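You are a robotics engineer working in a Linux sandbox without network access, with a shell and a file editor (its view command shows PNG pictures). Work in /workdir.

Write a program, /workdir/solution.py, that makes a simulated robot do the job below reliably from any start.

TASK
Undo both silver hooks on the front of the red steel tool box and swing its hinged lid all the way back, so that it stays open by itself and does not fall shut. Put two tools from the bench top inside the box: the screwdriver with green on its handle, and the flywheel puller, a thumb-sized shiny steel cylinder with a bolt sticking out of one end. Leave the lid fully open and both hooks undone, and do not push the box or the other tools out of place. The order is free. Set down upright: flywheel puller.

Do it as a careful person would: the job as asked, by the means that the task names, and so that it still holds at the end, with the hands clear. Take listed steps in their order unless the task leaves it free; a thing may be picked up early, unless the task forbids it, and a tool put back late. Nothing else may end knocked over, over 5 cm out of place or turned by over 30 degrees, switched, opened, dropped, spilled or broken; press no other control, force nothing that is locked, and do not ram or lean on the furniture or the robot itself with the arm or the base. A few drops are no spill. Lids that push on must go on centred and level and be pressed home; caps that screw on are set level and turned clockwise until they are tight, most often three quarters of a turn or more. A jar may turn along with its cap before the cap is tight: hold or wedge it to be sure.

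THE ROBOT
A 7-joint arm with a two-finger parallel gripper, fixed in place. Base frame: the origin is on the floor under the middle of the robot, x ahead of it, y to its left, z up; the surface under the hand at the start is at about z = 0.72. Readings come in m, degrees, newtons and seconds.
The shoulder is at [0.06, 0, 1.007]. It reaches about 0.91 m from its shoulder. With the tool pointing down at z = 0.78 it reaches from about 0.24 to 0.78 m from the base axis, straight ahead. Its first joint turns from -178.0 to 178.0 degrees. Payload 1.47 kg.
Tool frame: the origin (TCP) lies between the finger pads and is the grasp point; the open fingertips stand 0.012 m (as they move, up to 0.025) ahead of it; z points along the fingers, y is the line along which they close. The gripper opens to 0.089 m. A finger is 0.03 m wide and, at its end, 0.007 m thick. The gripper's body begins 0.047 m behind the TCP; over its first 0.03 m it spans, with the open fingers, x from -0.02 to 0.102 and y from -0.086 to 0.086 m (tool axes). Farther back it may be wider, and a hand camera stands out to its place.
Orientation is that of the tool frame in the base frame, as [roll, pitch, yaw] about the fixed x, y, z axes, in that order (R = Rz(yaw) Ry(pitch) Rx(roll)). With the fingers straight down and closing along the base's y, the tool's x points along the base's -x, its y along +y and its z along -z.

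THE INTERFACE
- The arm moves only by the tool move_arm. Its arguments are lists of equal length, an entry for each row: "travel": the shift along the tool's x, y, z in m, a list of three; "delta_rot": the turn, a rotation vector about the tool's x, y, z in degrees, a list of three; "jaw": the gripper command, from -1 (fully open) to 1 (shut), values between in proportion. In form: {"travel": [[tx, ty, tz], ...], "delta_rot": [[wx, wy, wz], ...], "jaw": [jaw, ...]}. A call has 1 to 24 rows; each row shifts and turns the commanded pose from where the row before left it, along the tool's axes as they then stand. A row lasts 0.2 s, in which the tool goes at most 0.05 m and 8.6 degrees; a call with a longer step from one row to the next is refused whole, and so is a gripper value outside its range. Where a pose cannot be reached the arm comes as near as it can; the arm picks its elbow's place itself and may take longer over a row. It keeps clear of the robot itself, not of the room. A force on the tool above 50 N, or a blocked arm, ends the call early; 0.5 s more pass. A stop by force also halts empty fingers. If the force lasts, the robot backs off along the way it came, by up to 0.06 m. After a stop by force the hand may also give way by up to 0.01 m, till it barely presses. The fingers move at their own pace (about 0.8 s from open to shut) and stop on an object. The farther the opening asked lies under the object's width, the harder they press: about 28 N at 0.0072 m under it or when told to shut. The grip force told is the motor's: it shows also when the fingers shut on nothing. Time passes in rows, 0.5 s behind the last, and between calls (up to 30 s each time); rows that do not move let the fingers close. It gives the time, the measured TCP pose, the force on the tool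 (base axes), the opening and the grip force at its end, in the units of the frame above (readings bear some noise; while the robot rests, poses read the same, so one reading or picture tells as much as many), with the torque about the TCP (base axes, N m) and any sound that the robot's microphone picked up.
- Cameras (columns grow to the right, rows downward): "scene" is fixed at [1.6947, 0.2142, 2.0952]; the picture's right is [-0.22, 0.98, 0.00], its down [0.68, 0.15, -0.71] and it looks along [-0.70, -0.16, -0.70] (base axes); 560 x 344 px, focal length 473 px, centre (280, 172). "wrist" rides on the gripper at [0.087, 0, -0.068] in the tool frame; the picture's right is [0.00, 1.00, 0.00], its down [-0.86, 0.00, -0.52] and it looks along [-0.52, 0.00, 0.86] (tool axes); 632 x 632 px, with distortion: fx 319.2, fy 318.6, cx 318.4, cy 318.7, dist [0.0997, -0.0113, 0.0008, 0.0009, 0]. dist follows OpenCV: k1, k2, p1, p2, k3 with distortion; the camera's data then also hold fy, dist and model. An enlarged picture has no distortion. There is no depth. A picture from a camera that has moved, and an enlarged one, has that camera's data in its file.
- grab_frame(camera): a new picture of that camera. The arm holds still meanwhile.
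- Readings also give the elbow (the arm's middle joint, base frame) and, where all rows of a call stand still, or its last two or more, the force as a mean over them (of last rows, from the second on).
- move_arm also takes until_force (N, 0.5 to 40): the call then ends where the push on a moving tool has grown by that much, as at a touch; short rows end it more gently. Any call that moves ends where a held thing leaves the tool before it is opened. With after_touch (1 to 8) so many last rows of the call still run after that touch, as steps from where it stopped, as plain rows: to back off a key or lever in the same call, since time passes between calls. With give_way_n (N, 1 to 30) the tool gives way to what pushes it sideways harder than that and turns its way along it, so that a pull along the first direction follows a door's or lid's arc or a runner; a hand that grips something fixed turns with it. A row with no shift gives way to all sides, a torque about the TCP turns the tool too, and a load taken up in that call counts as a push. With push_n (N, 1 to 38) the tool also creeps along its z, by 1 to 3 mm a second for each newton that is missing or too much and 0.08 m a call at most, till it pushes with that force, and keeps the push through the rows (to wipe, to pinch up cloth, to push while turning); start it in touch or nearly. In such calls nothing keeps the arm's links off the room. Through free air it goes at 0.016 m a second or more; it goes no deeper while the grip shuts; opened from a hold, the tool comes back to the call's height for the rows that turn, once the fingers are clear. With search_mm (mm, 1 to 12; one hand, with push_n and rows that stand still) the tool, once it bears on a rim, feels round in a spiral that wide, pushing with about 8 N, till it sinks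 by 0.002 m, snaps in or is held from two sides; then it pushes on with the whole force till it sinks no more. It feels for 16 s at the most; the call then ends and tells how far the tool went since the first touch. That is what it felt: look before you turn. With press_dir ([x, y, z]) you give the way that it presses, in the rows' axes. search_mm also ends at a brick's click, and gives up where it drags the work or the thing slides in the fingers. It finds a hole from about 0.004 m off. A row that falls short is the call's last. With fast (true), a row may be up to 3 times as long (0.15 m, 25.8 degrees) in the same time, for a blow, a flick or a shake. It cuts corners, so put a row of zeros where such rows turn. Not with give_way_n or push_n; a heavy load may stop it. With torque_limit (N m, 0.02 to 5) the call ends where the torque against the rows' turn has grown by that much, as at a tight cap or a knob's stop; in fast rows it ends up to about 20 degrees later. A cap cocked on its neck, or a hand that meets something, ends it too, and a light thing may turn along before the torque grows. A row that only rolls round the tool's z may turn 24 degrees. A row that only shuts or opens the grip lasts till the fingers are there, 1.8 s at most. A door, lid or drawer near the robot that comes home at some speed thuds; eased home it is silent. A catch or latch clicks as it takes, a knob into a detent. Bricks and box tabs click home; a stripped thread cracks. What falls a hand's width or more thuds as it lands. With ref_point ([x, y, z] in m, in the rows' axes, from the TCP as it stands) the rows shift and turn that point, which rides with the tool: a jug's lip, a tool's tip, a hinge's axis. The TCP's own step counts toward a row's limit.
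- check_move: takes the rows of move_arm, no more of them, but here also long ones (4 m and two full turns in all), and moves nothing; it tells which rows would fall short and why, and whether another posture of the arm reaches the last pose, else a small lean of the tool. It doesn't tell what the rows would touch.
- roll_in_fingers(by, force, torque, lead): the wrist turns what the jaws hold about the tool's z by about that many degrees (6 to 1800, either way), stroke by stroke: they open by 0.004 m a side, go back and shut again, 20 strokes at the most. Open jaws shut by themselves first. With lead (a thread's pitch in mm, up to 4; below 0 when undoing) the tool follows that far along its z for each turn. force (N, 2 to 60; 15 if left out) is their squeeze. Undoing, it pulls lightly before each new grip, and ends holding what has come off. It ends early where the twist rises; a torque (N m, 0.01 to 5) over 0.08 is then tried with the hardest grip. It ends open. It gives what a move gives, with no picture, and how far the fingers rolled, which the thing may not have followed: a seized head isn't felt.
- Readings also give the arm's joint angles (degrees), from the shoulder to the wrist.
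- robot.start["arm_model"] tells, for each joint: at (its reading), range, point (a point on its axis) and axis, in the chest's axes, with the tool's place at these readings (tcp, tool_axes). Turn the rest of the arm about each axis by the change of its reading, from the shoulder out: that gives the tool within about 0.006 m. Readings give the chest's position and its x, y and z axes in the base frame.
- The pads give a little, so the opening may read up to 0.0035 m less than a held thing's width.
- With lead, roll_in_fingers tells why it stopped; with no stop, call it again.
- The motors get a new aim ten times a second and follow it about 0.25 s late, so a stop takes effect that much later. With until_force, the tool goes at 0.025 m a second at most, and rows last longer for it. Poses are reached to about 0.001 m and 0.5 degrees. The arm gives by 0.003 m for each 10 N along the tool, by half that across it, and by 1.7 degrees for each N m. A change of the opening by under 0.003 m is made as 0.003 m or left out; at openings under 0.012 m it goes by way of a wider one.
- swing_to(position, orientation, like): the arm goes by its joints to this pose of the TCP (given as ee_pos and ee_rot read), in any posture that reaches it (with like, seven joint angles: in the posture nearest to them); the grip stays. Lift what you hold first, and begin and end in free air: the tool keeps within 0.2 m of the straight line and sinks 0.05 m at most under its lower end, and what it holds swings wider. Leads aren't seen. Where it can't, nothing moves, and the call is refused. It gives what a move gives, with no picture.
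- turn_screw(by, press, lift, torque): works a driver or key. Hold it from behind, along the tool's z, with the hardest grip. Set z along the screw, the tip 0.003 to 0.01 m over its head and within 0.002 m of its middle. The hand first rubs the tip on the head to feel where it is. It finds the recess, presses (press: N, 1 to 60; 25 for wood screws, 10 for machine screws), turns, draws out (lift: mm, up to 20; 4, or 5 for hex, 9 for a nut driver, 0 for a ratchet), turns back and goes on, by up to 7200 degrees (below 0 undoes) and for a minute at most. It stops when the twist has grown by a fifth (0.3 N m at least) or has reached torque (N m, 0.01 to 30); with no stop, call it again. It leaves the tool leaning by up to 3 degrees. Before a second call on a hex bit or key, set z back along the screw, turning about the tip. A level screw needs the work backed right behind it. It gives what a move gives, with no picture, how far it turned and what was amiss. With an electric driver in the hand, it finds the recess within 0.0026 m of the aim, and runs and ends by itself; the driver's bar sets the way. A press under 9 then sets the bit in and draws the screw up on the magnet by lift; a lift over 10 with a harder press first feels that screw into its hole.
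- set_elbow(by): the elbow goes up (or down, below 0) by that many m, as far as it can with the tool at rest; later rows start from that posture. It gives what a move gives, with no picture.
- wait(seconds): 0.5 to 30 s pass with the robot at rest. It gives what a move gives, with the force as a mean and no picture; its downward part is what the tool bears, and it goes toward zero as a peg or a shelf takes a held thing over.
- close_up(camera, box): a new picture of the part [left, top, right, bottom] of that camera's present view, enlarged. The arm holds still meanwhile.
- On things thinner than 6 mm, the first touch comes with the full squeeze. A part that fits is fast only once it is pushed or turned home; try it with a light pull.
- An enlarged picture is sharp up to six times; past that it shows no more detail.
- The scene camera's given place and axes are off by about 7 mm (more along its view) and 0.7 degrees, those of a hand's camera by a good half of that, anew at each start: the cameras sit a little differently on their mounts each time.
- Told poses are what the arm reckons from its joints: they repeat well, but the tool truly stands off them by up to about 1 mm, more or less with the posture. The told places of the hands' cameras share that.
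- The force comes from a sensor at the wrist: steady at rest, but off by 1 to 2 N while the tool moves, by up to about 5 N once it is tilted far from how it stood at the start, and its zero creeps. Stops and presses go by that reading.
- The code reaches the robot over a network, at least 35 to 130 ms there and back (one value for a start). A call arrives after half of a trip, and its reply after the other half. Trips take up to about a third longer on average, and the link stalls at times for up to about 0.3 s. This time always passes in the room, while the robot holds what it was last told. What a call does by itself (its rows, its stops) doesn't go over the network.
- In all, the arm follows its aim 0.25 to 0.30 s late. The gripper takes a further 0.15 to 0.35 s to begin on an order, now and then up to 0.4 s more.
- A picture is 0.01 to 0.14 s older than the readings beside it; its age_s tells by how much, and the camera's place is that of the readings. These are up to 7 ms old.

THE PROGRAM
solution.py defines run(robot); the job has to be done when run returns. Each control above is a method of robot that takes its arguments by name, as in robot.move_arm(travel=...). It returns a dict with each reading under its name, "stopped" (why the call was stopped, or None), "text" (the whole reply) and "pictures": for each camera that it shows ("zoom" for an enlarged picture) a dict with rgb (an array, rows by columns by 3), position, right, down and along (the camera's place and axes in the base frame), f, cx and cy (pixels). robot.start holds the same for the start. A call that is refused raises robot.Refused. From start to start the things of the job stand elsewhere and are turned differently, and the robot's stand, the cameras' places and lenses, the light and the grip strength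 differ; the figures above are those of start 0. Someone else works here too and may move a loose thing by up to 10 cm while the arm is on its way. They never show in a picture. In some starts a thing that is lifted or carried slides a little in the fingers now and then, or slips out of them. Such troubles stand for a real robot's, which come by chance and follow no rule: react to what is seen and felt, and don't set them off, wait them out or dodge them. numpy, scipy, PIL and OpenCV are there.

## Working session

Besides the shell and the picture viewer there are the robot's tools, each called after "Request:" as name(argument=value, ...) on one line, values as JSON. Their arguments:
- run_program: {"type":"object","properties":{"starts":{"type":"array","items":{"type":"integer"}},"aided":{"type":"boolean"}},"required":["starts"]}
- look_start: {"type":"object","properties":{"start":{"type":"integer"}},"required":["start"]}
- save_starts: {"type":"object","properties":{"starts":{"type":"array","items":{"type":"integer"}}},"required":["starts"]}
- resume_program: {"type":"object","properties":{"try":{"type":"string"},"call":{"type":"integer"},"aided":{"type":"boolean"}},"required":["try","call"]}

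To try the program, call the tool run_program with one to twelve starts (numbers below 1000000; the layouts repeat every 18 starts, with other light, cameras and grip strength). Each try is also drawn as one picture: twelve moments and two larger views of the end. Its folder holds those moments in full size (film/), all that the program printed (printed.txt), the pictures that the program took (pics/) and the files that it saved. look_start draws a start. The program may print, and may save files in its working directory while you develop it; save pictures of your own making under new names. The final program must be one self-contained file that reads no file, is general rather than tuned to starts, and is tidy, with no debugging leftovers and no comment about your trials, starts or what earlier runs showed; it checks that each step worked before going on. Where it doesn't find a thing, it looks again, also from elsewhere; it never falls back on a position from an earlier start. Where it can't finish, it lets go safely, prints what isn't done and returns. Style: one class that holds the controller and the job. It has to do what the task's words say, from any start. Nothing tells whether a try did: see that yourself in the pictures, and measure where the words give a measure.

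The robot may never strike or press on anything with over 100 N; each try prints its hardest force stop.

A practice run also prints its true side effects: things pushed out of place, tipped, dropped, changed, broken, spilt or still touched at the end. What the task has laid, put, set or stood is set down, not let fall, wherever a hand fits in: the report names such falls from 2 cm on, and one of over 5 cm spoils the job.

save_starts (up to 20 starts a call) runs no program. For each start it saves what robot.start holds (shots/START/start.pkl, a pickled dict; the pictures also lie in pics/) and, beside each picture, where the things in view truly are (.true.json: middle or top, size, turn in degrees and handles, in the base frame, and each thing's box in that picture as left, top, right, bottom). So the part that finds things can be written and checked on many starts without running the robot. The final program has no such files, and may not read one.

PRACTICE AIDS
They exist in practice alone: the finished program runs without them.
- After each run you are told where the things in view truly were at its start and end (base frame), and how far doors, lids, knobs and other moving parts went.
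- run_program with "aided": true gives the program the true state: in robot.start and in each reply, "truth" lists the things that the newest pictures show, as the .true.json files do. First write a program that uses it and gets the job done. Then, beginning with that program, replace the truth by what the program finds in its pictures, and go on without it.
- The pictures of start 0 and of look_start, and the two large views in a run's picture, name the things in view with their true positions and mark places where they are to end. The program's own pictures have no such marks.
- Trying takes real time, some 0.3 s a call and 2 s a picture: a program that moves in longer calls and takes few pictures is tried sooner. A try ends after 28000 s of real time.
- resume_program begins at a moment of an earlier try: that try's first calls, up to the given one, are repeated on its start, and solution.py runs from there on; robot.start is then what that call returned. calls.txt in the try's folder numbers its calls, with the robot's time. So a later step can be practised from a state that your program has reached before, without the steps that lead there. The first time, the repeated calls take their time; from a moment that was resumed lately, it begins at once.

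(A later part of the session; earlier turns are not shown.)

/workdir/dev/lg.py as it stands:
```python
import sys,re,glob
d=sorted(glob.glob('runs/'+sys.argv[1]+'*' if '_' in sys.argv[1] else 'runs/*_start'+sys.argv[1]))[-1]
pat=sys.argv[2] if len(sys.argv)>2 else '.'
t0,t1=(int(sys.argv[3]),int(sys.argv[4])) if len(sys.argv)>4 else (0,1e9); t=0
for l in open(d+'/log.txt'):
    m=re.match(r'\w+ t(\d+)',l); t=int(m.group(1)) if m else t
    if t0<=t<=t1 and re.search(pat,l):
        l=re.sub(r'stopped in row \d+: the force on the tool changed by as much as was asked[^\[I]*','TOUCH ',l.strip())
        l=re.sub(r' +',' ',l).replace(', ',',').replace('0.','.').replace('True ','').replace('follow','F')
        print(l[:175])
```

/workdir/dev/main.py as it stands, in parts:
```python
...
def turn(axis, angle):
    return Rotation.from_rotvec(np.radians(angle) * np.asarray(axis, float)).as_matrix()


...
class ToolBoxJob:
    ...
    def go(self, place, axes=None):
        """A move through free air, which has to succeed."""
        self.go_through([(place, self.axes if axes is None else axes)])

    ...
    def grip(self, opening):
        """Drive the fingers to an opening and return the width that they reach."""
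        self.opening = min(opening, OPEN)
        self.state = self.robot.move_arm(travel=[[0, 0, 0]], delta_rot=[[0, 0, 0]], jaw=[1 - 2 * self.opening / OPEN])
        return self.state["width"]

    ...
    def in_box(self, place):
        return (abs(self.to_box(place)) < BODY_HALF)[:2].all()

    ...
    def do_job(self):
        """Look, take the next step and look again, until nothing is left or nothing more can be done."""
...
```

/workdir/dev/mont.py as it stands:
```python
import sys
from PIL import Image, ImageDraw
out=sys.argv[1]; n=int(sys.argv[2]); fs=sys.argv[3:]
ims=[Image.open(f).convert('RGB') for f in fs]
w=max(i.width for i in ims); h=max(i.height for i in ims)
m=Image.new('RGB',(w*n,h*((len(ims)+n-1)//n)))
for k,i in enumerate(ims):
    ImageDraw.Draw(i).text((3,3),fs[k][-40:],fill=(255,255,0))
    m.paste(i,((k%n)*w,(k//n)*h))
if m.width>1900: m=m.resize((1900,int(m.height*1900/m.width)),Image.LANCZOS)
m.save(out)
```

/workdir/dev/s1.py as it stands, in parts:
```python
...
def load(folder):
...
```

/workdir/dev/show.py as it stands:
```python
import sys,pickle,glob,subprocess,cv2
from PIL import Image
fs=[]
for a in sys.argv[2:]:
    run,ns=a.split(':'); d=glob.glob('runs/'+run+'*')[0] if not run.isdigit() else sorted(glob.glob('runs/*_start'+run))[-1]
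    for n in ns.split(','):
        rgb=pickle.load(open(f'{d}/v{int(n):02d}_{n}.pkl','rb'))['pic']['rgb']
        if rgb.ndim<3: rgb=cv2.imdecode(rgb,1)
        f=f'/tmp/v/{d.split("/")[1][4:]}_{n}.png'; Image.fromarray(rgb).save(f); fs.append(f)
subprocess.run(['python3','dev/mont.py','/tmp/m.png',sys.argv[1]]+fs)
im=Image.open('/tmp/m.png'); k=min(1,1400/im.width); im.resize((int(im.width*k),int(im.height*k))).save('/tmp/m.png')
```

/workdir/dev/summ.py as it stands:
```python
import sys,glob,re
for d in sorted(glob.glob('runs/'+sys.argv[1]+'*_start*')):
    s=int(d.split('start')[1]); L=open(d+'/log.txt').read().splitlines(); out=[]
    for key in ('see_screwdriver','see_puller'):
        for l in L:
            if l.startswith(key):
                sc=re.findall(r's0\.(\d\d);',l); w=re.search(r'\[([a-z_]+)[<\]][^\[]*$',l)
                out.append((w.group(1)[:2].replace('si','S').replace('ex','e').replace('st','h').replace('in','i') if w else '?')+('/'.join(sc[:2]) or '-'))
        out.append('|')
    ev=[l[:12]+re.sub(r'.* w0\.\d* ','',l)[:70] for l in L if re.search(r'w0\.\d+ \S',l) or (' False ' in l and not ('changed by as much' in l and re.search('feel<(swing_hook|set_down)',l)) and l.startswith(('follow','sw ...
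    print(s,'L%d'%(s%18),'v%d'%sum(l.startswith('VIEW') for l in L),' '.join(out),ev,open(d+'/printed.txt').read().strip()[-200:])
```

```bash
cd /workdir && python3 dev/summ.py 020 | cut -c1-260; python3 dev/lg.py 020_start2011 '.' 80 190 | cut -c1-220
```

```text
2010 L12 v31 S- S91 e88 h96 h88 i97 i98 | i14/13 S37/15 e41/17 h46/12 h43 i42/12 | [] Done.
2011 L13 v35 S87 e83 h98 h- e72 e71 h98 h96 i97 i97 | i14/13 S43/19 e50/19 h53/10 h49 i50/16 | [] Done.
2012 L14 v31 S- S92 e96 h95 h95 i98 i98 | i14/14 S46/17 e51/19 h52/09 h50 i52/14 | [] Done.
2013 L15 v37 S- S81 e87 h92 h00 e90 e88 h97 h89 i97 i97 | i16/13 S44/17 e51/19 h53 h51/08 i44/15 | [] Done.
2014 L16 v31 S- S83 e88 h95 h96 i98 i98 | i17/14 S46/19 e51/17 h53/11 h49 i53/13 | [] Done.
2015 L17 v29 S83 e93 h92 h94 i97 i97 | i20/15 S43/15 e51/16 h51/09 h58/10 i47/22 | [] Done.
2016 L0 v29 S86 e90 h97 h96 i98 i98 | i17/13 S44/15 e56/18 h50/10 h56/08 i47/17 | [] Done.
2017 L1 v37 S- S97 e92 h98 h- e96 e78 h97 h83 i97 i98 | i15/14 S42/18 e50/17 h50/11 h46/06 i45/14 | [] Done.
grip t80 .0888 p[ .552 -.069 1.099] h0 q[8,4,-17,90,1,86,-9] f[.1,.3,-.2] w.0888 [rise<travel<withdraw<swing_lid<do_job]
swing t82 p[.551 .19 1.1 ] h90 q[20,10,1,82,0,87,-69] f[.1,.5,.1] w.0888 [shift_to<travel<withdraw<swing_lid<do_job]
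F t84 p[.552 .298 .961] h90 q[33,29,4,78,-14,82,-50] f[.4,.1,.0] w.0888 [go<view_box<view_front<inspect<do_job]
VIEW 9
fit_box [ .5513 .1597 -.0164 10.9317] [ 3.1 -2.6 4.5 -. -.1 .3]
hook_angle 87
hook_angle 84
F t87 p[.552 .299 1.08 ] h90 q[34,32,5,54,-14,103,-54] f[.1,.1,-.2] w.0888 [rise<travel<sightings<find]
swing t92 p[ .572 -.181 1.08 ] h-130 q[-15,14,-5,82,1,85,110] f[.2,.4,-.1] w.0888 [shift_to<travel<sightings<find<pick]
VIEW 10
F t95 p[ .565 -.17 1.081] h180 q[-10,11,-9,84,2,84,160] f[.0,.6,-.1] w.0888 [creep<sightings<find<pick]
VIEW 11
see_screwdriver [ .5203 -.3564 .731 ] ax[-.99 .11 . ] s.87; [sightings<find<pick<put_in_box]
swing t98 p[ .509 -.367 1.079] h-137 q[-37,22,-3,69,1,88,97] f[.2,.5,-.4] w.0888 [shift_to<travel<examine<find<pick]
VIEW 12
F t102 p[ .506 -.355 1.08 ] h173 q[-31,20,-10,73,4,87,146] f[.2,.3,-.2] w.0888 [creep<examine<find<pick]
VIEW 13
see_screwdriver [ .5208 -.3581 .731 ] ax[-1. .09 . ] s.83; [examine<find<pick<put_in_box]
swing t104 p[ .521 -.358 1.08 ] h174 q[-31,23,-10,68,4,89,146] f[.1,.3,-.6] w.0888 [shift_to<travel<take<pick<put_in_box<do_job]
F t110 p[ .52 -.358 .955] h175 q[-29,23,-11,89,4,68,145] f[.0,.5,-.2] w.048 [take<pick<put_in_box<do_job]
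F t115 p[ .52 -.358 .829] h175 q[-29,31,-11,99,7,51,143] f[.1,.4,-.4] w.048 [take<pick<put_in_box<do_job]
VIEW 14
see_screwdriver [ .5202 -.3581 .731 ] ax[-1. .09 . ] s.98; [still_there<take<pick<put_in_box<do_job]
F t117 p[ .52 -.359 .824] h175 q[-29,31,-11,99,7,50,143] f[.3,.1,.0] w.048 [go<take<pick<put_in_box<do_job]
F t121 p[ .52 -.358 .748] h175 q[-29,39,-10,100,10,41,141] f[.4,.5,.0] w.048 [feel<reach_round<take<pick<put_in_box<do_job]
VIEW 15
see_screwdriver [still_there<take<pick<put_in_box<do_job]
F t125 p[ .524 -.357 1.08 ] h174 q[-28,24,-14,67,5,90,145] f[-.1,.3,-.3] w.048 [take<pick<put_in_box<do_job]
grip t128 .0883 p[ .524 -.357 1.08 ] h174 q[-28,24,-14,67,5,90,145] f[-.1,.3,-.3] w.0883 [rise<travel<examine<find<pick]
swing t130 p[ .51 -.368 1.08 ] h-135 q[-36,23,-4,68,2,89,95] f[-.2,.5,-.1] w.0883 [shift_to<travel<examine<find<pick]
VIEW 16
F t133 p[ .506 -.357 1.08 ] h175 q[-30,20,-11,72,4,88,144] f[-.1,.4,-.3] w.0883 [creep<examine<find<pick]
VIEW 17
see_screwdriver [ .5646 -.446 .731 ] ax[-.98 .2 . ] s.72; [examine<find<pick<put_in_box]
swing t136 p[ .511 -.416 1.08 ] h-141 q[-41,32,-3,54,1,94,98] f[.4,.5,-.2] w.0883 [shift_to<travel<examine<find<pick]
VIEW 18
F t139 p[ .514 -.411 1.08 ] h169 q[-36,32,-11,54,6,94,147] f[.0,.6,-.6] w.0883 [creep<examine<find<pick]
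VIEW 19
see_screwdriver [ .5644 -.4461 .731 ] ax[-.98 .2 . ] s.71; [examine<find<pick<put_in_box]
swing t142 p[ .52 -.406 1.08 ] h168 q[-25,35,-30,54,16,95,143] f[.0,.6,-.5] w.0883 [shift_to<travel<take<pick<put_in_box<do_job]
F t148 p[ .561 -.444 .955] h169 q[-28,47,-27,54,20,83,141] f[.1,.6,-.1] w.0483 [take<pick<put_in_box<do_job]
F t154 p[ .565 -.446 .829] h169 q[-26,52,-26,66,22,66,139] f[.3,.5,-.1] w.0483 [take<pick<put_in_box<do_job]
VIEW 20
see_screwdriver [ .5635 -.4459 .731 ] ax[-.98 .19 . ] s.98; [still_there<take<pick<put_in_box<do_job]
F t156 p[ .563 -.446 .823] h169 q[-26,52,-26,67,22,65,139] f[.1,.5,-.5] w.0483 [go<take<pick<put_in_box<do_job]
F t159 p[ .563 -.446 .748] h169 q[-26,59,-24,68,24,58,138] f[.2,.8,.0] w.0483 [feel<reach_round<take<pick<put_in_box<do_job]
VIEW 21
see_screwdriver [ .5633 -.4462 .731 ] ax[-.98 .19 . ] s.96; [ .5942 -.4523 .731 ] ax[ .98 -.19 . ] s-.05; [still_there<take<pick<put_in_box<do_job]
grip t162 .0203 p[ .563 -.446 .748] h169 q[-26,59,-24,69,24,58,138] f[.1,.7,-.2] w.0203 [close_on<take<pick<put_in_box<do_job]
F t163 p[ .563 -.445 .822] h169 q[-26,52,-26,67,23,65,139] f[.0,.5,-1.8] w.0203 [take<pick<put_in_box<do_job]
F t166 p[ .487 -.379 1.139] h169 q[-23,27,-32,55,14,101,142] f[.0,.4,-1.7] w.0203 [rise<travel<put_in_box<do_job]
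swing t170 p[.551 .19 1.1 ] h90 q[15,11,7,82,-1,88,-68] f[.1,.2,-1.2] w.0203 [shift_to<travel<put_in_box<do_job]
F t171 p[.551 .19 1.1 ] h90 q[15,10,7,82,-2,87,-68] f[.4,.5,-1.0] w.0203 [go<view_box<view_top<put_in_box<do_job]
VIEW 22
fit_box [ .551 .1599 -.1175 10.0309] [ 3.1 -2.6 4.5 -. -.1 .3]
swing t175 p[.578 .159 1.08 ] h-0 q[18,13,-1,82,0,85,17] f[.4,.4,-1.3] w.0203 [shift_to<travel<put_in_box<do_job]
F t181 p[.578 .16 .954] h-0 q[17,14,0,101,0,64,17] f[.6,.1,-1.2] w.0203 [creep<travel<put_in_box<do_job]
F t184 p[.578 .16 .88 ] h-0 q[17,19,0,108,0,54,17] f[.2,.0,-.5] w.0203 [creep<travel<put_in_box<do_job]
swing t185 p[.578 .16 .881] h-0 q[31,19,-15,108,6,54,13] f[.2,.5,-1.2] w.0203 [lead_elbow_off_lid<put_in_box<do_job]
swing t186 p[.578 .16 .881] h-0 q[43,21,-29,107,12,55,9] f[-.1,.5,-1.0] w.0203 [lead_elbow_off_lid<put_in_box<do_job]
swing t188 p[.578 .16 .881] h-0 q[55,24,-42,107,20,56,4] f[.0,.6,-1.3] w.0203 [lead_elbow_off_lid<put_in_box<do_job]
swing t189 p[.578 .16 .88 ] h-0 q[70,36,-64,105,36,62,-6] f[-.1,.5,-1.0] w.0203 [lead_elbow_off_lid<put_in_box<do_job]
```

```bash
cd /workdir && cat > dev/e9.py <<'EOF'


# ---- development: lose the load at a chosen moment, to exercise the recovery
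def run(robot):
    j=ToolBoxJob(robot)
    k=int(round((robot.start['truth'][0]['centre'][0] if 0 else 0)))
    case=CASES[int(abs(robot.start['pictures']['wrist']['rgb'].sum()))%len(CASES)]
    print('case',case); todo=list(case)
    def lose():
        j.grip(j.state['width']+.03); j.go(j.place-.05*j.axes[:,2]); j.grip(0); raise RuntimeError('lost')
    sd=j.set_down; nl=j.take
    def set_down(place,axes):
        key=(j.load.name,'box')
        if key in todo and j.in_box(place):
            todo.remove(key)
            j.go(place+.07*Z, axes)
            j.go(place+.035*Z+[0,.01,0], turn([0,1,0],-12)@turn(Z,10)@axes if j.load.name=='screwdriver' else turn([0,1,0],-38)@axes)
            lose()
        sd(place,axes)
    def take(tool,axes,wary):
        r=nl(tool,axes,wary)
        key=(tool.name,'lift')
        if r and key in todo:
            todo.remove(key); lose()
        return r
    j.set_down=set_down; j.take=take
    j.do_job()
EOF
(cat dev/main.py dev/dbg.py dev/e9.py; echo "CASES=[[('screwdriver','box'),('puller','box')],[('screwdriver','lift'),('puller','lift')],[('puller','lift'),('puller','box')]]") > solution.py
```

```text
(no output)
```

Request:
run_program(starts=[2,3,12,14], aided=true)

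```text
start 2: the program ran to its end; ended at 820 s after 444 calls; force stops 0; side effects: puller tipped; picture: runs/021_start2/film.png
truly, at the start (base frame, m): left tool box hook middle [0.667, 0.2, 0.833], turned to 0.0 degrees (shut 0.0, open 90.0); right tool box hook middle [0.433, 0.2, 0.833], turned to 0.0 degrees (shut 0.0, open 90.0); tool box lid middle [0.55, 0.112, 0.856], turned to -0.0 degrees (shut 0.0, open 100.0); flywheel puller middle [0.675, -0.255, 0.74], turned 180.0 degrees; flat screwdriver middle [0.357, -0.474, 0.731], turned -176.0 degrees; steel tool box middle [0.55, 0.11, 0.775], turned 180.0 degrees; pliers middle [0.432, -0.117, 0.728], turned 70.0 degrees; small ring spanner middle [0.467, -0.149, 0.724], turned 67.0 degrees; long ring spanner middle [0.482, -0.177, 0.724], turned 66.0 degrees
truly, at the end (base frame, m): left tool box hook middle [0.698, 0.2, 0.788], turned to 90.0 degrees (shut 0.0, open 90.0); right tool box hook middle [0.401, 0.2, 0.788], turned to 90.0 degrees (shut 0.0, open 90.0); tool box lid middle [0.549, -0.015, 0.909], turned to 100.0 degrees (shut 0.0, open 100.0); flywheel puller middle [0.753, -0.336, 0.734], turned -67.0 degrees; steel tool box top [0.549, 0.109, 0.722], turned 180.0 degrees; flat screwdriver middle [0.618, 0.104, 0.731], turned -3.0 degrees; steel tool box middle [0.549, 0.109, 0.775], turned 180.0 degrees
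truly, parts that move: left tool box hook turns from 0 (shut) to 90 (open) degrees: 0 at the start, 0 to 90 on the way, 90 at the end; right tool box hook turns from 0 (shut) to 90 (open) degrees: 0 at the start, 0 to 90 on the way, 90 at the end; tool box lid turns from 0 (shut) to 100 (open) degrees: -0 at the start, -0 to 100 on the way, 100 at the end; puller bolt turns from 0 (shut) to 1440 (open) degrees: 0 at the start, 0 to 0 on the way, 0 at the end; puller spindle slides from 0 (shut) to 6 (open) mm: 0 at the start, 0 to 0 on the way, 0 at the end; gearbox shaft turns from 0 (shut) to 360 (open) degrees: -0 at the start, -0 to -0 on the way, -0 at the end; breather hose tip turns from -70 (shut) to 70 (open) degrees: -0 at the start, -0 to -0 on the way, -0 at the end
case [('screwdriver', 'lift'), ('puller', 'lift')]
Trying to put the screwdriver into the box: lost
Trying to put the puller into the box: lost
Trying to put the puller into the box: the puller is not to be seen
Trying to put the puller into the box: the puller is not to be seen
Trying to put the puller into the box: the puller is not to be seen
Trying to put the puller into the box: the puller is not to be seen
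Not done: put the puller into the box

start 3: the program ran to its end; ended at 451 s after 254 calls; force stops 0; side effects: none; picture: runs/021_start3/film.png
truly, at the start (base frame, m): left tool box hook middle [0.667, 0.25, 0.833], turned to 0.0 degrees (shut 0.0, open 90.0); right tool box hook middle [0.433, 0.25, 0.833], turned to 0.0 degrees (shut 0.0, open 90.0); tool box lid middle [0.55, 0.162, 0.856], turned to -0.0 degrees (shut 0.0, open 100.0); flywheel puller middle [0.675, -0.205, 0.74], turned 180.0 degrees; flat screwdriver middle [0.401, -0.534, 0.731], turned -108.0 degrees
truly, at the end (base frame, m): left tool box hook middle [0.697, 0.251, 0.788], turned to 90.0 degrees (shut 0.0, open 90.0); right tool box hook middle [0.4, 0.25, 0.788], turned to 90.0 degrees (shut 0.0, open 90.0); tool box lid middle [0.549, 0.036, 0.909], turned to 100.0 degrees (shut 0.0, open 100.0); flywheel puller middle [0.391, -0.381, 0.74], turned 101.0 degrees; steel tool box top [0.549, 0.16, 0.722], turned -180.0 degrees; flat screwdriver middle [0.568, 0.159, 0.732], turned -178.0 degrees; puller bolt middle [0.391, -0.381, 0.779], turned to 0.0 degrees (shut 0.0, open 1440.0); puller spindle middle [0.391, -0.381, 0.756], slid to 0.0 (shut 0.0, open 0.006); long ring spanner middle [0.482, -0.127, 0.724], turned 66.0 degrees; pliers middle [0.432, -0.067, 0.728], turned 70.0 degrees; small ring spanner middle [0.467, -0.099, 0.724], turned 67.0 degrees; long t-spanner middle [0.592, -0.175, 0.727], turned 155.0 degrees; short t-spanner middle [0.614, -0.182, 0.73], turned 153.0 degrees
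truly, parts that move: left tool box hook turns from 0 (shut) to 90 (open) degrees: 0 at the start, 0 to 90 on the way, 90 at the end; right tool box hook turns from 0 (shut) to 90 (open) degrees: 0 at the start, 0 to 90 on the way, 90 at the end; tool box lid turns from 0 (shut) to 100 (open) degrees: -0 at the start, -0 to 100 on the way, 100 at the end; puller bolt turns from 0 (shut) to 1440 (open) degrees: 0 at the start, 0 to 0.1 on the way, 0 at the end; puller spindle slides from 0 (shut) to 6 (open) mm: 0 at the start, 0 to 0 on the way, 0 at the end; breather hose tip turns from -70 (shut) to 70 (open) degrees: -0 at the start, -0 to -0 on the way, -0 at the end; stator lead root turns from -70 (shut) to 70 (open) degrees: 0 at the start, 0 to 0 on the way, 0 at the end
case [('screwdriver', 'lift'), ('puller', 'lift')]
Trying to put the screwdriver into the box: lost
Trying to put the puller into the box: lost
Trying to put the puller into the box: the arm fell short of a pose
Stopped: the arm fell short of a pose
Not done: put the puller into the box

start 12: the program ran to its end; ended at 552 s after 293 calls; force stops 0; side effects: none; picture: runs/021_start12/film.png
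truly, at the start (base frame, m): left tool box hook middle [0.717, 0.2, 0.833], turned to 0.0 degrees (shut 0.0, open 90.0); right tool box hook middle [0.483, 0.2, 0.833], turned to 0.0 degrees (shut 0.0, open 90.0); tool box lid middle [0.6, 0.112, 0.856], turned to -0.0 degrees (shut 0.0, open 100.0); flywheel puller middle [0.725, -0.255, 0.74], turned 180.0 degrees; flat screwdriver middle [0.385, -0.437, 0.731], turned -94.0 degrees
truly, at the end (base frame, m): left tool box hook middle [0.746, 0.202, 0.788], turned to 90.0 degrees (shut 0.0, open 90.0); right tool box hook middle [0.449, 0.2, 0.788], turned to 90.0 degrees (shut 0.0, open 90.0); tool box lid middle [0.599, -0.014, 0.909], turned to 100.0 degrees (shut 0.0, open 100.0); flywheel puller middle [0.487, 0.111, 0.743], turned -78.0 degrees; steel tool box top [0.598, 0.11, 0.722], turned -180.0 degrees; flat screwdriver middle [0.616, 0.112, 0.734], turned 179.0 degrees; puller bolt middle [0.487, 0.111, 0.782], turned to 0.0 degrees (shut 0.0, open 1440.0); puller spindle middle [0.487, 0.111, 0.759], slid to 0.0 (shut 0.0, open 0.006); steel tool box middle [0.598, 0.11, 0.775], turned -180.0 degrees
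truly, parts that move: left tool box hook turns from 0 (shut) to 90 (open) degrees: 0 at the start, 0 to 90 on the way, 90 at the end; right tool box hook turns from 0 (shut) to 90 (open) degrees: 0 at the start, 0 to 90 on the way, 90 at the end; tool box lid turns from 0 (shut) to 100 (open) degrees: -0 at the start, -0 to 100 on the way, 100 at the end; puller bolt turns from 0 (shut) to 1440 (open) degrees: 0 at the start, 0 to 0 on the way, 0 at the end; puller spindle slides from 0 (shut) to 6 (open) mm: 0 at the start, 0 to 0 on the way, 0 at the end; breather hose tip turns from -70 (shut) to 70 (open) degrees: -0 at the start, -0 to -0 on the way, -0 at the end
case [('screwdriver', 'lift'), ('puller', 'lift')]
Trying to put the screwdriver into the box: lost
Trying to put the puller into the box: lost
Done.

start 14: the program ran to its end; ended at 494 s after 291 calls; force stops 0; side effects: puller tipped; flywheel puller was let fall 4 cm into its place; flat screwdriver was let fall 4 cm into its place; picture: runs/021_start14/film.png
truly, at the start (base frame, m): left tool box hook middle [0.667, 0.2, 0.833], turned to 0.0 degrees (shut 0.0, open 90.0); right tool box hook middle [0.433, 0.2, 0.833], turned to 0.0 degrees (shut 0.0, open 90.0); tool box lid middle [0.55, 0.112, 0.856], turned to -0.0 degrees (shut 0.0, open 100.0); flywheel puller middle [0.675, -0.255, 0.74], turned 180.0 degrees; flat screwdriver middle [0.312, -0.427, 0.731], turned 85.0 degrees; pliers middle [0.432, -0.117, 0.728], turned 70.0 degrees
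truly, at the end (base frame, m): left tool box hook middle [0.704, 0.205, 0.788], turned to 90.0 degrees (shut 0.0, open 90.0); right tool box hook middle [0.407, 0.205, 0.788], turned to 90.0 degrees (shut 0.0, open 90.0); tool box lid middle [0.555, -0.01, 0.909], turned to 100.0 degrees (shut 0.0, open 100.0); flywheel puller middle [0.428, 0.118, 0.737], turned -96.0 degrees; steel tool box top [0.555, 0.114, 0.722], turned -180.0 degrees; chain sprocket middle [0.767, -0.51, 1.05], turned 180.0 degrees; flywheel middle [0.906, -0.434, 1.071], turned 180.0 degrees; short t-spanner middle [0.614, -0.232, 0.73], turned 153.0 degrees; long t-spanner middle [0.592, -0.225, 0.727], turned 155.0 degrees; motorcycle engine middle [0.856, -0.528, 0.975], turned 180.0 degrees; bent holding rod middle [0.706, -0.139, 0.723], turned 118.0 degrees; long ring spanner middle [0.482, -0.177, 0.724], turned 66.0 degrees; small ring spanner middle [0.467, -0.149, 0.724], turned 67.0 degrees; flywheel nut middle [0.785, -0.125, 0.725], turned -160.0 degrees; engine stand middle [0.822, -0.522, 0.825], turned -166.0 degrees; cover bolt middle [0.821, -0.295, 0.724], turned 1.0 degrees
truly, parts that move: left tool box hook turns from 0 (shut) to 90 (open) degrees: 0 at the start, 0 to 90 on the way, 90 at the end; right tool box hook turns from 0 (shut) to 90 (open) degrees: 0 at the start, 0 to 90 on the way, 90 at the end; tool box lid turns from 0 (shut) to 100 (open) degrees: -0 at the start, -0 to 100 on the way, 100 at the end; puller bolt turns from 0 (shut) to 1440 (open) degrees: 0 at the start, 0 to 0 on the way, 0 at the end; puller spindle slides from 0 (shut) to 6 (open) mm: 0 at the start, 0 to 0 on the way, 0 at the end
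case [('screwdriver', 'box'), ('puller', 'box')]
Trying to put the screwdriver into the box: lost
Trying to put the screwdriver into the box: the fingers get no hold of the screwdriver
Trying to put the screwdriver into the box: the fingers get no hold of the screwdriver
Trying to put the screwdriver into the box: the fingers get no hold of the screwdriver
Trying to put the screwdriver into the box: the fingers get no hold of the screwdriver
Trying to put the puller into the box: stopped in row 2: the arm was blocked (arm near the robot's body); the commanded pose is now the measured one
Stopped: the puller was not set down
Not done: put the screwdriver into the box; put the puller into the box
```

```bash
cd /workdir; echo "== start3"; python3 dev/lg.py 021_start3 '.' 385 452 | cut -c1-230 | tail -32
```

```text
== start3
grip t385 .0439 p[ .391 -.38 .748] h11 q[-54,27,5,120,-4,32,-57] f[.2,.0,.0] w.0439 INHAND [ 4. -1. 14.] yaw -79.0 tilt 90 [set_down<set_down<clear_away<pick<put_in_box<do_job
F t386 p[ .391 -.379 .888] h11 q[-54,12,6,116,-2,52,-59] f[-.3,.1,-.4] w.0439 [go<set_down<set_down<clear_away<pick]
F t388 p[ .391 -.378 1.079] h11 q[-53,5,4,93,0,83,-60] f[.2,-.1,-.1] w.0439 [rise<travel<examine<find]
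grip t390 .0889 p[ .391 -.378 1.08 ] h11 q[-53,5,4,92,-1,83,-60] f[.0,.0,.0] w.0889 [rise<travel<examine<find<pick]
swing t393 p[ .384 -.393 1.08 ] h-119 q[-47,6,-4,91,1,83,68] f[.3,-.1,.3] w.0889 [shift_to<travel<examine<find<pick]
F t398 p[ .383 -.393 .954] h-119 q[-46,8,-5,110,1,62,68] f[.1,.0,.2] w.0889 [creep<travel<examine<find]
VIEW 47 ('flyw',[.395,-.379,.734],-79.0,90) ('flat',[.568,.159,.732],-178.0,79)
F t402 p[ .377 -.384 .956] h-169 q[-42,6,-8,112,1,62,118] f[.4,-.2,-.1] w.0889 [creep<examine<find<pick]
VIEW 48 ('flyw',[.395,-.379,.734],-79.0,90) ('flat',[.568,.159,.732],-178.0,79)
see_puller [ .3886 -.3799 .7332] ax[-.98 -.2 .02] s.53; [ .4243 -.3721 .7308] ax[ .97 .23 -.08] s.19; [examine<find<pick<put_in_box]
F t405 p[ .377 -.383 1.079] h-169 q[-42,4,-9,94,0,82,118] f[.5,-.2,-.2] w.0889 [rise<travel<take<take<pick]
swing t406 p[ .192 -.419 1.08 ] h-169 q[-57,-8,-28,110,26,82,78] f[.3,.6,.8] w.0889 [shift_to<travel<take<take<pick<put_in_box]
F t413 p[ .263 -.404 .954] h-169 q[-52,-4,-24,127,33,60,75] f[.3,.3,.9] w.0479 [take<take<pick<put_in_box<do_job]
F t420 p[ .338 -.39 .82 ] h-169 q[-50,13,-13,130,53,41,63] f[.2,.3,.5] w.0479 [take<take<pick<put_in_box<do_job]
VIEW 49 ('flyw',[.395,-.379,.734],-79.0,90) ('flat',[.568,.159,.732],-178.0,79)
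see_puller [ .3892 -.3796 .7335] ax[-.98 -.2 . ] s.58; [still_there<take<take<pick<put_in_box]
F t422 p[ .342 -.389 .816] h-169 q[-50,14,-13,130,54,40,62] f[.5,.3,.8] w.0482 [go<take<take<pick<put_in_box]
F t425 p[ .379 -.382 .752] h-169 q[-49,25,-8,126,66,34,55] f[.2,.1,.8] w.0479 INHAND [-5. -. 23.] yaw -79.0 tilt 90 [feel<reach_round<take<take<pick<put_in_box]
VIEW 50 ('flyw',[.395,-.379,.734],-79.0,90) ('flat',[.568,.159,.732],-178.0,79)
see_puller [ .3886 -.379 .7335] ax[-.98 -.22 . ] s.50; [still_there<take<take<pick<put_in_box]
grip t428 .0313 p[ .379 -.382 .752] h-168 q[-49,25,-8,126,66,34,55] f[.3,-.4,1.0] w.0313 INHAND [-5. 1. 24.] yaw -78.0 tilt 90 [close_on<take<take<pick<put_in_box<do_job]
F t430 p[ .343 -.39 .816] h-169 q[-49,14,-14,130,54,41,63] f[.4,.1,-1.0] w.0313 INHAND [-5. . 25.] yaw -78.0 tilt 90 [take<take<pick<put_in_box<do_job]
F t431 p[ .342 -.39 .89 ] h-169 q[-48,5,-16,129,43,47,74] f[.2,.0,-1.2] w.0313 INHAND [-6. . 24.] yaw -78.0 tilt 90 [go<stand_up<pick<put_in_box<do_job]
swing t431 False p[ .342 -.39 .89 ] h-169 q[-48,5,-16,129,43,47,74] f[.2,.0,-1.2] w.0313 INHAND [-6. . 24.] yaw -78.0 tilt 90 [shift_to<stand_up<pick<put_in_box<do_job]
F t436 p[ .379 -.367 .888] h-49 q[-150,15,98,145,-168,24,155] f[.2,.3,-.8] w.0313 INHAND [-5. -1. 24.] yaw 101.0 tilt 1 [glide<shift_to<stand_up<pick<put_in_box]
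F t443 False p[ .38 -.367 .757] h-48 q[-126,55,62,146,-175,48,123] f[.6,.2,-.7] w.0313 TOUCH INHAND [-5. -1. 24.] yaw 101.0 tilt 0 [feel<set_down<set_down<stand_up<pick<put_in
grip t444 .0443 p[ .38 -.367 .757] h-48 q[-126,56,62,146,-175,48,123] f[.3,.1,1.0] w.0443 INHAND [-6. 1. 24.] yaw 101.0 tilt 0 [set_down<set_down<stand_up<pick<put_in_box<do_j
F t446 False p[ .31 -.286 .819] h-48 q[-160,45,86,168,-173,43,124] f[.5,.1,.8] w.0443 [go<set_down<set_down<stand_up<pick]
F t448 False p[ .31 -.287 .861] h-48 q[-175,38,110,168,-165,33,131] f[.3,.1,1.1] w.0443 [rise<travel<withdraw<do_job]
grip t450 .0572 p[ .31 -.287 .86 ] h-49 q[-175,38,109,168,-165,33,131] f[.2,.2,1.1] w.0572 [let_go<do_job<_run_module_as_main]
F t451 False p[ .31 -.287 .86 ] h-49 q[-175,38,109,168,-165,33,131] f[.3,.2,1.1] w.0572 [rise<let_go<do_job]
```

```bash
cd /workdir && echo "== start14"; python3 dev/lg.py 021_start14 '^F|^grip|^see_|VIEW|^swing.*lead' 150 275 | cut -c1-210 | head -70
```

```text
== start14
swing t154 p[.578 .11 .881] h-0 q[30,17,-20,111,7,53,7] f[-.5,.0,-1.0] w.0232 INHAND [39. -4. 19.] yaw 3.0 tilt 0 [lead_elbow_off_lid<put_in_box<do_job]
swing t155 p[.579 .11 .881] h0 q[42,19,-32,110,12,53,3] f[-.3,-.2,-.8] w.0232 INHAND [39. -3. 19.] yaw 3.0 tilt 0 [lead_elbow_off_lid<put_in_box<do_job]
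grip t158 .0528 p[.578 .119 .787] h10 q[41,24,-26,125,20,22,-11] f[.6,-2.2,1.3] w.0528 [lose<set_down<put_in_box<do_job]
grip t161 .0 p[.567 .12 .835] h10 q[46,16,-32,127,12,27,-5] f[-.3,-.2,-.1] w.0 [lose<set_down<put_in_box<do_job]
grip t166 .0889 p[.567 .12 1.08 ] h10 q[48,-2,-34,104,-4,66,6] f[-.3,-.1,-.2] w.0889 [rise<travel<withdraw<do_job]
VIEW 19 ('flyw',[.675,-.255,.74],18.0,0) ('flat',[.614,.163,.728],7.0,175)
VIEW 20 ('flyw',[.675,-.255,.74],18.0,0) ('flat',[.614,.163,.728],7.0,175)
VIEW 21 ('flyw',[.675,-.255,.74],18.0,0) ('flat',[.614,.163,.728],7.0,175)
see_screwdriver [.5744 .1596 .731 ] ax[.99 .12 . ] s.87; [inspect<do_job]
see_puller [.5323 .1542 .748 ] ax[. . 1.] s.14; [ .5071 -.0324 .7338] ax[.99 .02 .11] s.13; [inspect<do_job]
VIEW 22 ('flyw',[.675,-.255,.74],18.0,0) ('flat',[.614,.163,.728],7.0,175)
VIEW 23 ('flyw',[.675,-.255,.74],18.0,0) ('flat',[.614,.163,.728],7.0,175)
see_screwdriver [.5736 .1587 .731 ] ax[.99 .12 . ] s.98; [examine<find<pick<put_in_box]
swing t200 p[.574 .086 .955] h-180 q[-52,18,60,109,3,60,-175] f[-.2,-.3,-.3] w.0479 [lead_elbow_off_lid<take<take<pick<put_in_box<do_job]
swing t201 p[.574 .086 .955] h-180 q[-52,18,60,109,3,60,-175] f[-.1,-.2,.0] w.0479 [lead_elbow_off_lid<take<take<pick<put_in_box<do_job]
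swing t202 p[.574 .086 .955] h-180 q[-52,18,60,109,3,60,-175] f[-.1,-.3,.0] w.0479 [lead_elbow_off_lid<take<take<pick<put_in_box<do_job]
swing t203 p[.574 .086 .955] h-180 q[-52,18,60,109,3,60,-175] f[-.3,-.3,-.2] w.0479 [lead_elbow_off_lid<take<take<pick<put_in_box<do_job]
swing t203 p[.574 .086 .955] h-180 q[-52,18,60,109,3,60,-175] f[-.1,-.3,.0] w.0479 [lead_elbow_off_lid<take<take<pick<put_in_box<do_job]
swing t204 p[.574 .086 .955] h-180 q[-52,18,60,109,3,60,-175] f[.0,-.4,-.1] w.0479 [lead_elbow_off_lid<take<take<pick<put_in_box<do_job]
VIEW 24 ('flyw',[.675,-.255,.74],18.0,0) ('flat',[.614,.163,.728],7.0,175)
see_screwdriver [.5766 .161 .731 ] ax[.99 .12 . ] s.90; [still_there<take<take<pick<put_in_box]
grip t218 .0885 p[.574 .046 1.08 ] h180 q[-61,16,67,92,4,80,-175] f[-.1,-.3,-.1] w.0885 [rise<travel<examine<find<pick]
VIEW 25 ('flyw',[.675,-.255,.74],18.0,0) ('flat',[.615,.164,.728],7.0,175)
VIEW 26 ('flyw',[.675,-.255,.74],18.0,0) ('flat',[.615,.164,.728],7.0,175)
see_screwdriver [.5748 .1595 .731 ] ax[.99 .11 . ] s.91; [examine<find<pick<put_in_box]
swing t236 p[.575 .087 .955] h180 q[-52,18,61,109,3,60,-174] f[.0,-.2,-.3] w.0483 [lead_elbow_off_lid<take<take<pick<put_in_box<do_job]
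swing t237 p[.575 .086 .955] h180 q[-51,17,59,109,4,60,-175] f[-.2,-.4,-.3] w.0483 [lead_elbow_off_lid<take<take<pick<put_in_box<do_job]
swing t238 p[.575 .087 .955] h180 q[-51,17,59,109,4,60,-175] f[-.1,-.1,-.1] w.0483 [lead_elbow_off_lid<take<take<pick<put_in_box<do_job]
swing t239 p[.575 .087 .955] h180 q[-51,17,59,109,4,60,-175] f[-.2,-.2,-.1] w.0483 [lead_elbow_off_lid<take<take<pick<put_in_box<do_job]
swing t240 p[.575 .087 .955] h180 q[-51,17,59,109,4,60,-175] f[.0,.0,-.1] w.0483 [lead_elbow_off_lid<take<take<pick<put_in_box<do_job]
swing t240 p[.575 .087 .955] h180 q[-51,17,59,109,4,60,-175] f[-.1,-.1,-.2] w.0483 [lead_elbow_off_lid<take<take<pick<put_in_box<do_job]
VIEW 27 ('flyw',[.675,-.255,.74],18.0,0) ('flat',[.615,.164,.728],7.0,175)
see_screwdriver [.578 .1615 .731 ] ax[.99 .12 . ] s.91; [still_there<take<take<pick<put_in_box]
grip t254 .0885 p[.575 .047 1.079] h-180 q[-59,15,65,91,4,81,-176] f[-.2,-.1,-.2] w.0885 [rise<travel<examine<find<pick]
VIEW 28 ('flyw',[.675,-.255,.74],18.0,0) ('flat',[.617,.165,.728],7.0,175)
VIEW 29 ('flyw',[.675,-.255,.74],18.0,0) ('flat',[.617,.165,.728],7.0,175)
see_screwdriver [.5768 .1604 .731 ] ax[.99 .12 . ] s.96; [examine<find<pick<put_in_box]
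swing t273 p[.577 .088 .955] h-180 q[-51,18,59,109,2,60,-174] f[-.2,.0,-.3] w.0483 [lead_elbow_off_lid<take<take<pick<put_in_box<do_job]
swing t274 p[.577 .088 .955] h-180 q[-51,18,59,109,2,60,-174] f[-.1,-.2,-.4] w.0483 [lead_elbow_off_lid<take<take<pick<put_in_box<do_job]
swing t275 p[.577 .088 .955] h-180 q[-51,18,59,109,2,60,-174] f[.0,-.1,-.3] w.0483 [lead_elbow_off_lid<take<take<pick<put_in_box<do_job]
swing t275 p[.577 .088 .955] h-180 q[-51,18,59,109,2,60,-174] f[-.2,-.3,-.3] w.0483 [lead_elbow_off_lid<take<take<pick<put_in_box<do_job]
```

```bash
cd /workdir && echo "== start2"; python3 dev/lg.py 021_start2 '^see_p|VIEW|TOUCH|False' 270 420 | cut -c1-200 | head -40; echo "== start14"; python3 dev/lg.py 021_start14 '.' 455 500 | cut -c1-200 | tail -22
```

```text
== start2
VIEW 33 ('flyw',[.675,-.255,.74],18.0,0) ('flat',[.618,.104,.731],-3.0,101)
VIEW 34 ('flyw',[.675,-.255,.74],18.0,0) ('flat',[.618,.104,.731],-3.0,101)
see_puller [ .6743 -.2576 .748 ] ax[. . 1.] s.51; [ .7178 -.1973 .7323] ax[-.94 -.24 .23] s.18; [examine<find<pick<put_in_box]
VIEW 35 ('flyw',[.675,-.255,.74],18.0,0) ('flat',[.618,.104,.731],-3.0,101)
see_puller [ .6734 -.2573 .748 ] ax[. . 1.] s.54; [still_there<take<take<pick<put_in_box]
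VIEW 36 ('flyw',[.675,-.255,.74],18.0,0) ('flat',[.618,.104,.731],-3.0,101)
see_puller [ .6728 -.2579 .748 ] ax[. . 1.] s.53; [ .659 -.2336 .7323] ax[ .5 -.87 . ] s.11; [still_there<take<take<pick<put_in_box]
VIEW 37 ('flyw',[.753,-.336,.734],-67.0,90) ('flat',[.618,.104,.731],-3.0,101)
VIEW 38 ('flyw',[.753,-.336,.734],-67.0,90) ('flat',[.618,.104,.731],-3.0,101)
VIEW 39 ('flyw',[.753,-.336,.734],-67.0,90) ('flat',[.618,.104,.731],-3.0,101)
see_puller [.5388 .1102 .748 ] ax[. . 1.] s.15; [.3696 .1222 .7335] ax[-1. .02 -.05] s.14; [inspect<do_job]
VIEW 40 ('flyw',[.753,-.336,.734],-67.0,90) ('flat',[.618,.104,.731],-3.0,101)
VIEW 41 ('flyw',[.753,-.336,.734],-67.0,90) ('flat',[.618,.104,.731],-3.0,101)
see_puller [ .7472 -.3404 .732 ] ax[-.93 -.36 .02] s.36; [ .7811 -.3284 .732 ] ax[-.98 -.17 .12] s.18; [examine<find<pick<put_in_box]
VIEW 42 ('flyw',[.753,-.336,.734],-67.0,90) ('flat',[.618,.104,.731],-3.0,101)
VIEW 43 ('flyw',[.753,-.336,.734],-67.0,90) ('flat',[.618,.104,.731],-3.0,101)
see_puller [ .8639 -.3785 .7311] ax[-.8 -.53 .28] s.13; [ .6284 -.3365 .7365] ax[ .5 .86 -.04] s.10; [examine<find<pick<put_in_box]
VIEW 44 ('flyw',[.753,-.336,.734],-67.0,90) ('flat',[.618,.104,.731],-3.0,101)
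VIEW 45 ('flyw',[.753,-.336,.734],-67.0,90) ('flat',[.618,.104,.731],-3.0,101)
see_puller [ .7451 -.3385 .7338] ax[-.91 -.42 .04] s.24; [ .7178 -.1969 .7314] ax[-.95 -.28 .17] s.17; [sightings<find<pick<put_in_box]
VIEW 46 ('flyw',[.753,-.336,.734],-67.0,90) ('flat',[.618,.104,.731],-3.0,101)
VIEW 47 ('flyw',[.753,-.336,.734],-67.0,90) ('flat',[.618,.104,.731],-3.0,101)
see_puller [ .7466 -.3403 .7335] ax[-.92 -.38 . ] s.17; [ .6305 -.3388 .7314] ax[-.26 -.97 . ] s.12; [examine<find<pick<put_in_box]
VIEW 48 ('flyw',[.753,-.336,.734],-67.0,90) ('flat',[.618,.104,.731],-3.0,101)
VIEW 49 ('flyw',[.753,-.336,.734],-67.0,90) ('flat',[.618,.104,.731],-3.0,101)
see_puller [ .7223 -.1915 .7311] ax[-.98 -.01 .17] s.16; [ .7583 -.1915 .7299] ax[ .98 .06 -.19] s.14; [examine<find<pick<put_in_box]
VIEW 50 ('flyw',[.753,-.336,.734],-67.0,90) ('flat',[.618,.104,.731],-3.0,101)
VIEW 51 ('flyw',[.753,-.336,.734],-67.0,90) ('flat',[.618,.104,.731],-3.0,101)
see_puller [ .21 -.397 .735] ax[ 1. -.01 -.09] s.15; [ .2364 -.5275 .748 ] ax[. . 1.] s.12; [sightings<find<pick<put_in_box]
VIEW 52 ('flyw',[.753,-.336,.734],-67.0,90) ('flat',[.618,.104,.731],-3.0,101)
VIEW 53 ('flyw',[.753,-.336,.734],-67.0,90) ('flat',[.618,.104,.731],-3.0,101)
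see_puller [ .5756 -.2816 .748 ] ax[. . 1.] s.15; [ .5417 -.0794 .7329] ax[ .88 .48 -.02] s.14; [sightings<find<pick<put_in_box]
== start14
swing t456 p[.447 .112 .891] h1 q[-56,-20,70,137,24,53,-3] f[-.1,-.1,-1.9] w.027 INHAND [ . -. 19.] yaw 1.0 tilt 0 [lead_elbow_off_lid<put_in_box<do_job]
F t457 p[.446 .112 .831] h0 q[-76,-11,93,141,17,40,3] f[-.1,-.2,-2.5] w.027 INHAND [ . . 19.] yaw 1.0 tilt 0 [go<set_down<put_in_box<do_job]
F t458 p[.445 .123 .796] h1 q[-95,-19,125,166,13,-30,23] f[-.1,.2,-2.0] w.027 INHAND [-. -. 19.] yaw 1.0 tilt 38 [go<set_down<put_in_box<do_job]
grip t460 .0574 p[.446 .122 .797] h1 q[-96,-18,125,166,12,-30,23] f[.1,-2.8,1.3] w.0574 INHAND [-51. 4. 36.] yaw -96.0 tilt 90 [lose<set_down<put_in_box<do_job]
F t461 False p[.444 .123 .8 ] h0 q[-101,-15,133,166,22,-30,14] f[.4,-.2,-.1] w.0574 stopped in row 2: the arm was blocked (arm near the robot's body); the commanded pose is no
F t465 p[.443 .123 1.14 ] h0 q[-71,31,131,110,123,-75,-112] f[-.3,.0,-.4] w.0574 [rise<travel<withdraw<do_job]
swing t471 p[ .626 -.235 1.08 ] h-179 q[-6,34,-29,54,16,94,149] f[.0,-.1,-.3] w.0574 [shift_to<travel<withdraw<do_job]
F t477 p[ .674 -.254 .955] h-179 q[-6,46,-30,57,22,82,148] f[.1,-.3,.0] w.0574 [creep<travel<withdraw<do_job]
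F t483 p[ .673 -.254 .818] h-179 q[-5,51,-28,71,24,64,145] f[.0,.0,-.3] w.0574 [creep<travel<withdraw<do_job]
F t486 p[ .673 -.254 .742] h-179 q[-5,58,-26,72,27,56,144] f[.0,-.1,.0] w.0574 [feel<set_down<set_down<withdraw<do_job]
F t488 p[ .673 -.254 .741] h-179 q[-5,58,-26,72,27,56,144] f[-.8,.2,1.8] w.0574 [feel<let_go<do_job]
grip t490 .0703 p[ .673 -.254 .74 ] h-179 q[-5,58,-26,72,27,56,144] f[.0,-.1,-.4] w.0703 [let_go<do_job<_run_module_as_main]
F t492 p[ .626 -.234 1.079] h-179 q[-5,35,-32,54,18,95,149] f[.3,.0,-.9] w.0703 [rise<let_go<do_job]
grip t494 .0889 p[ .626 -.235 1.08 ] h-179 q[-5,35,-32,54,18,95,149] f[-.1,-.2,-.1] w.0889 [rise<let_go<do_job]
```

```bash
cd /workdir && python3 dev/lg.py 021_start2 '^F|^swing' 325 350 | cut -c1-160; python3 dev/show.py 2 021_start2:40,41,42,43
```

```text
swing t330 p[ .62 -.249 1.08 ] h-130 q[-21,32,-5,54,2,94,105] f[.0,.1,-.5] w.0888 [shift_to<travel<examine<find<pick]
swing t346 p[ .604 -.283 1.08 ] h-109 q[-25,32,-4,54,2,94,80] f[.0,.0,-.5] w.0888 [shift_to<travel<examine<find<pick]
```

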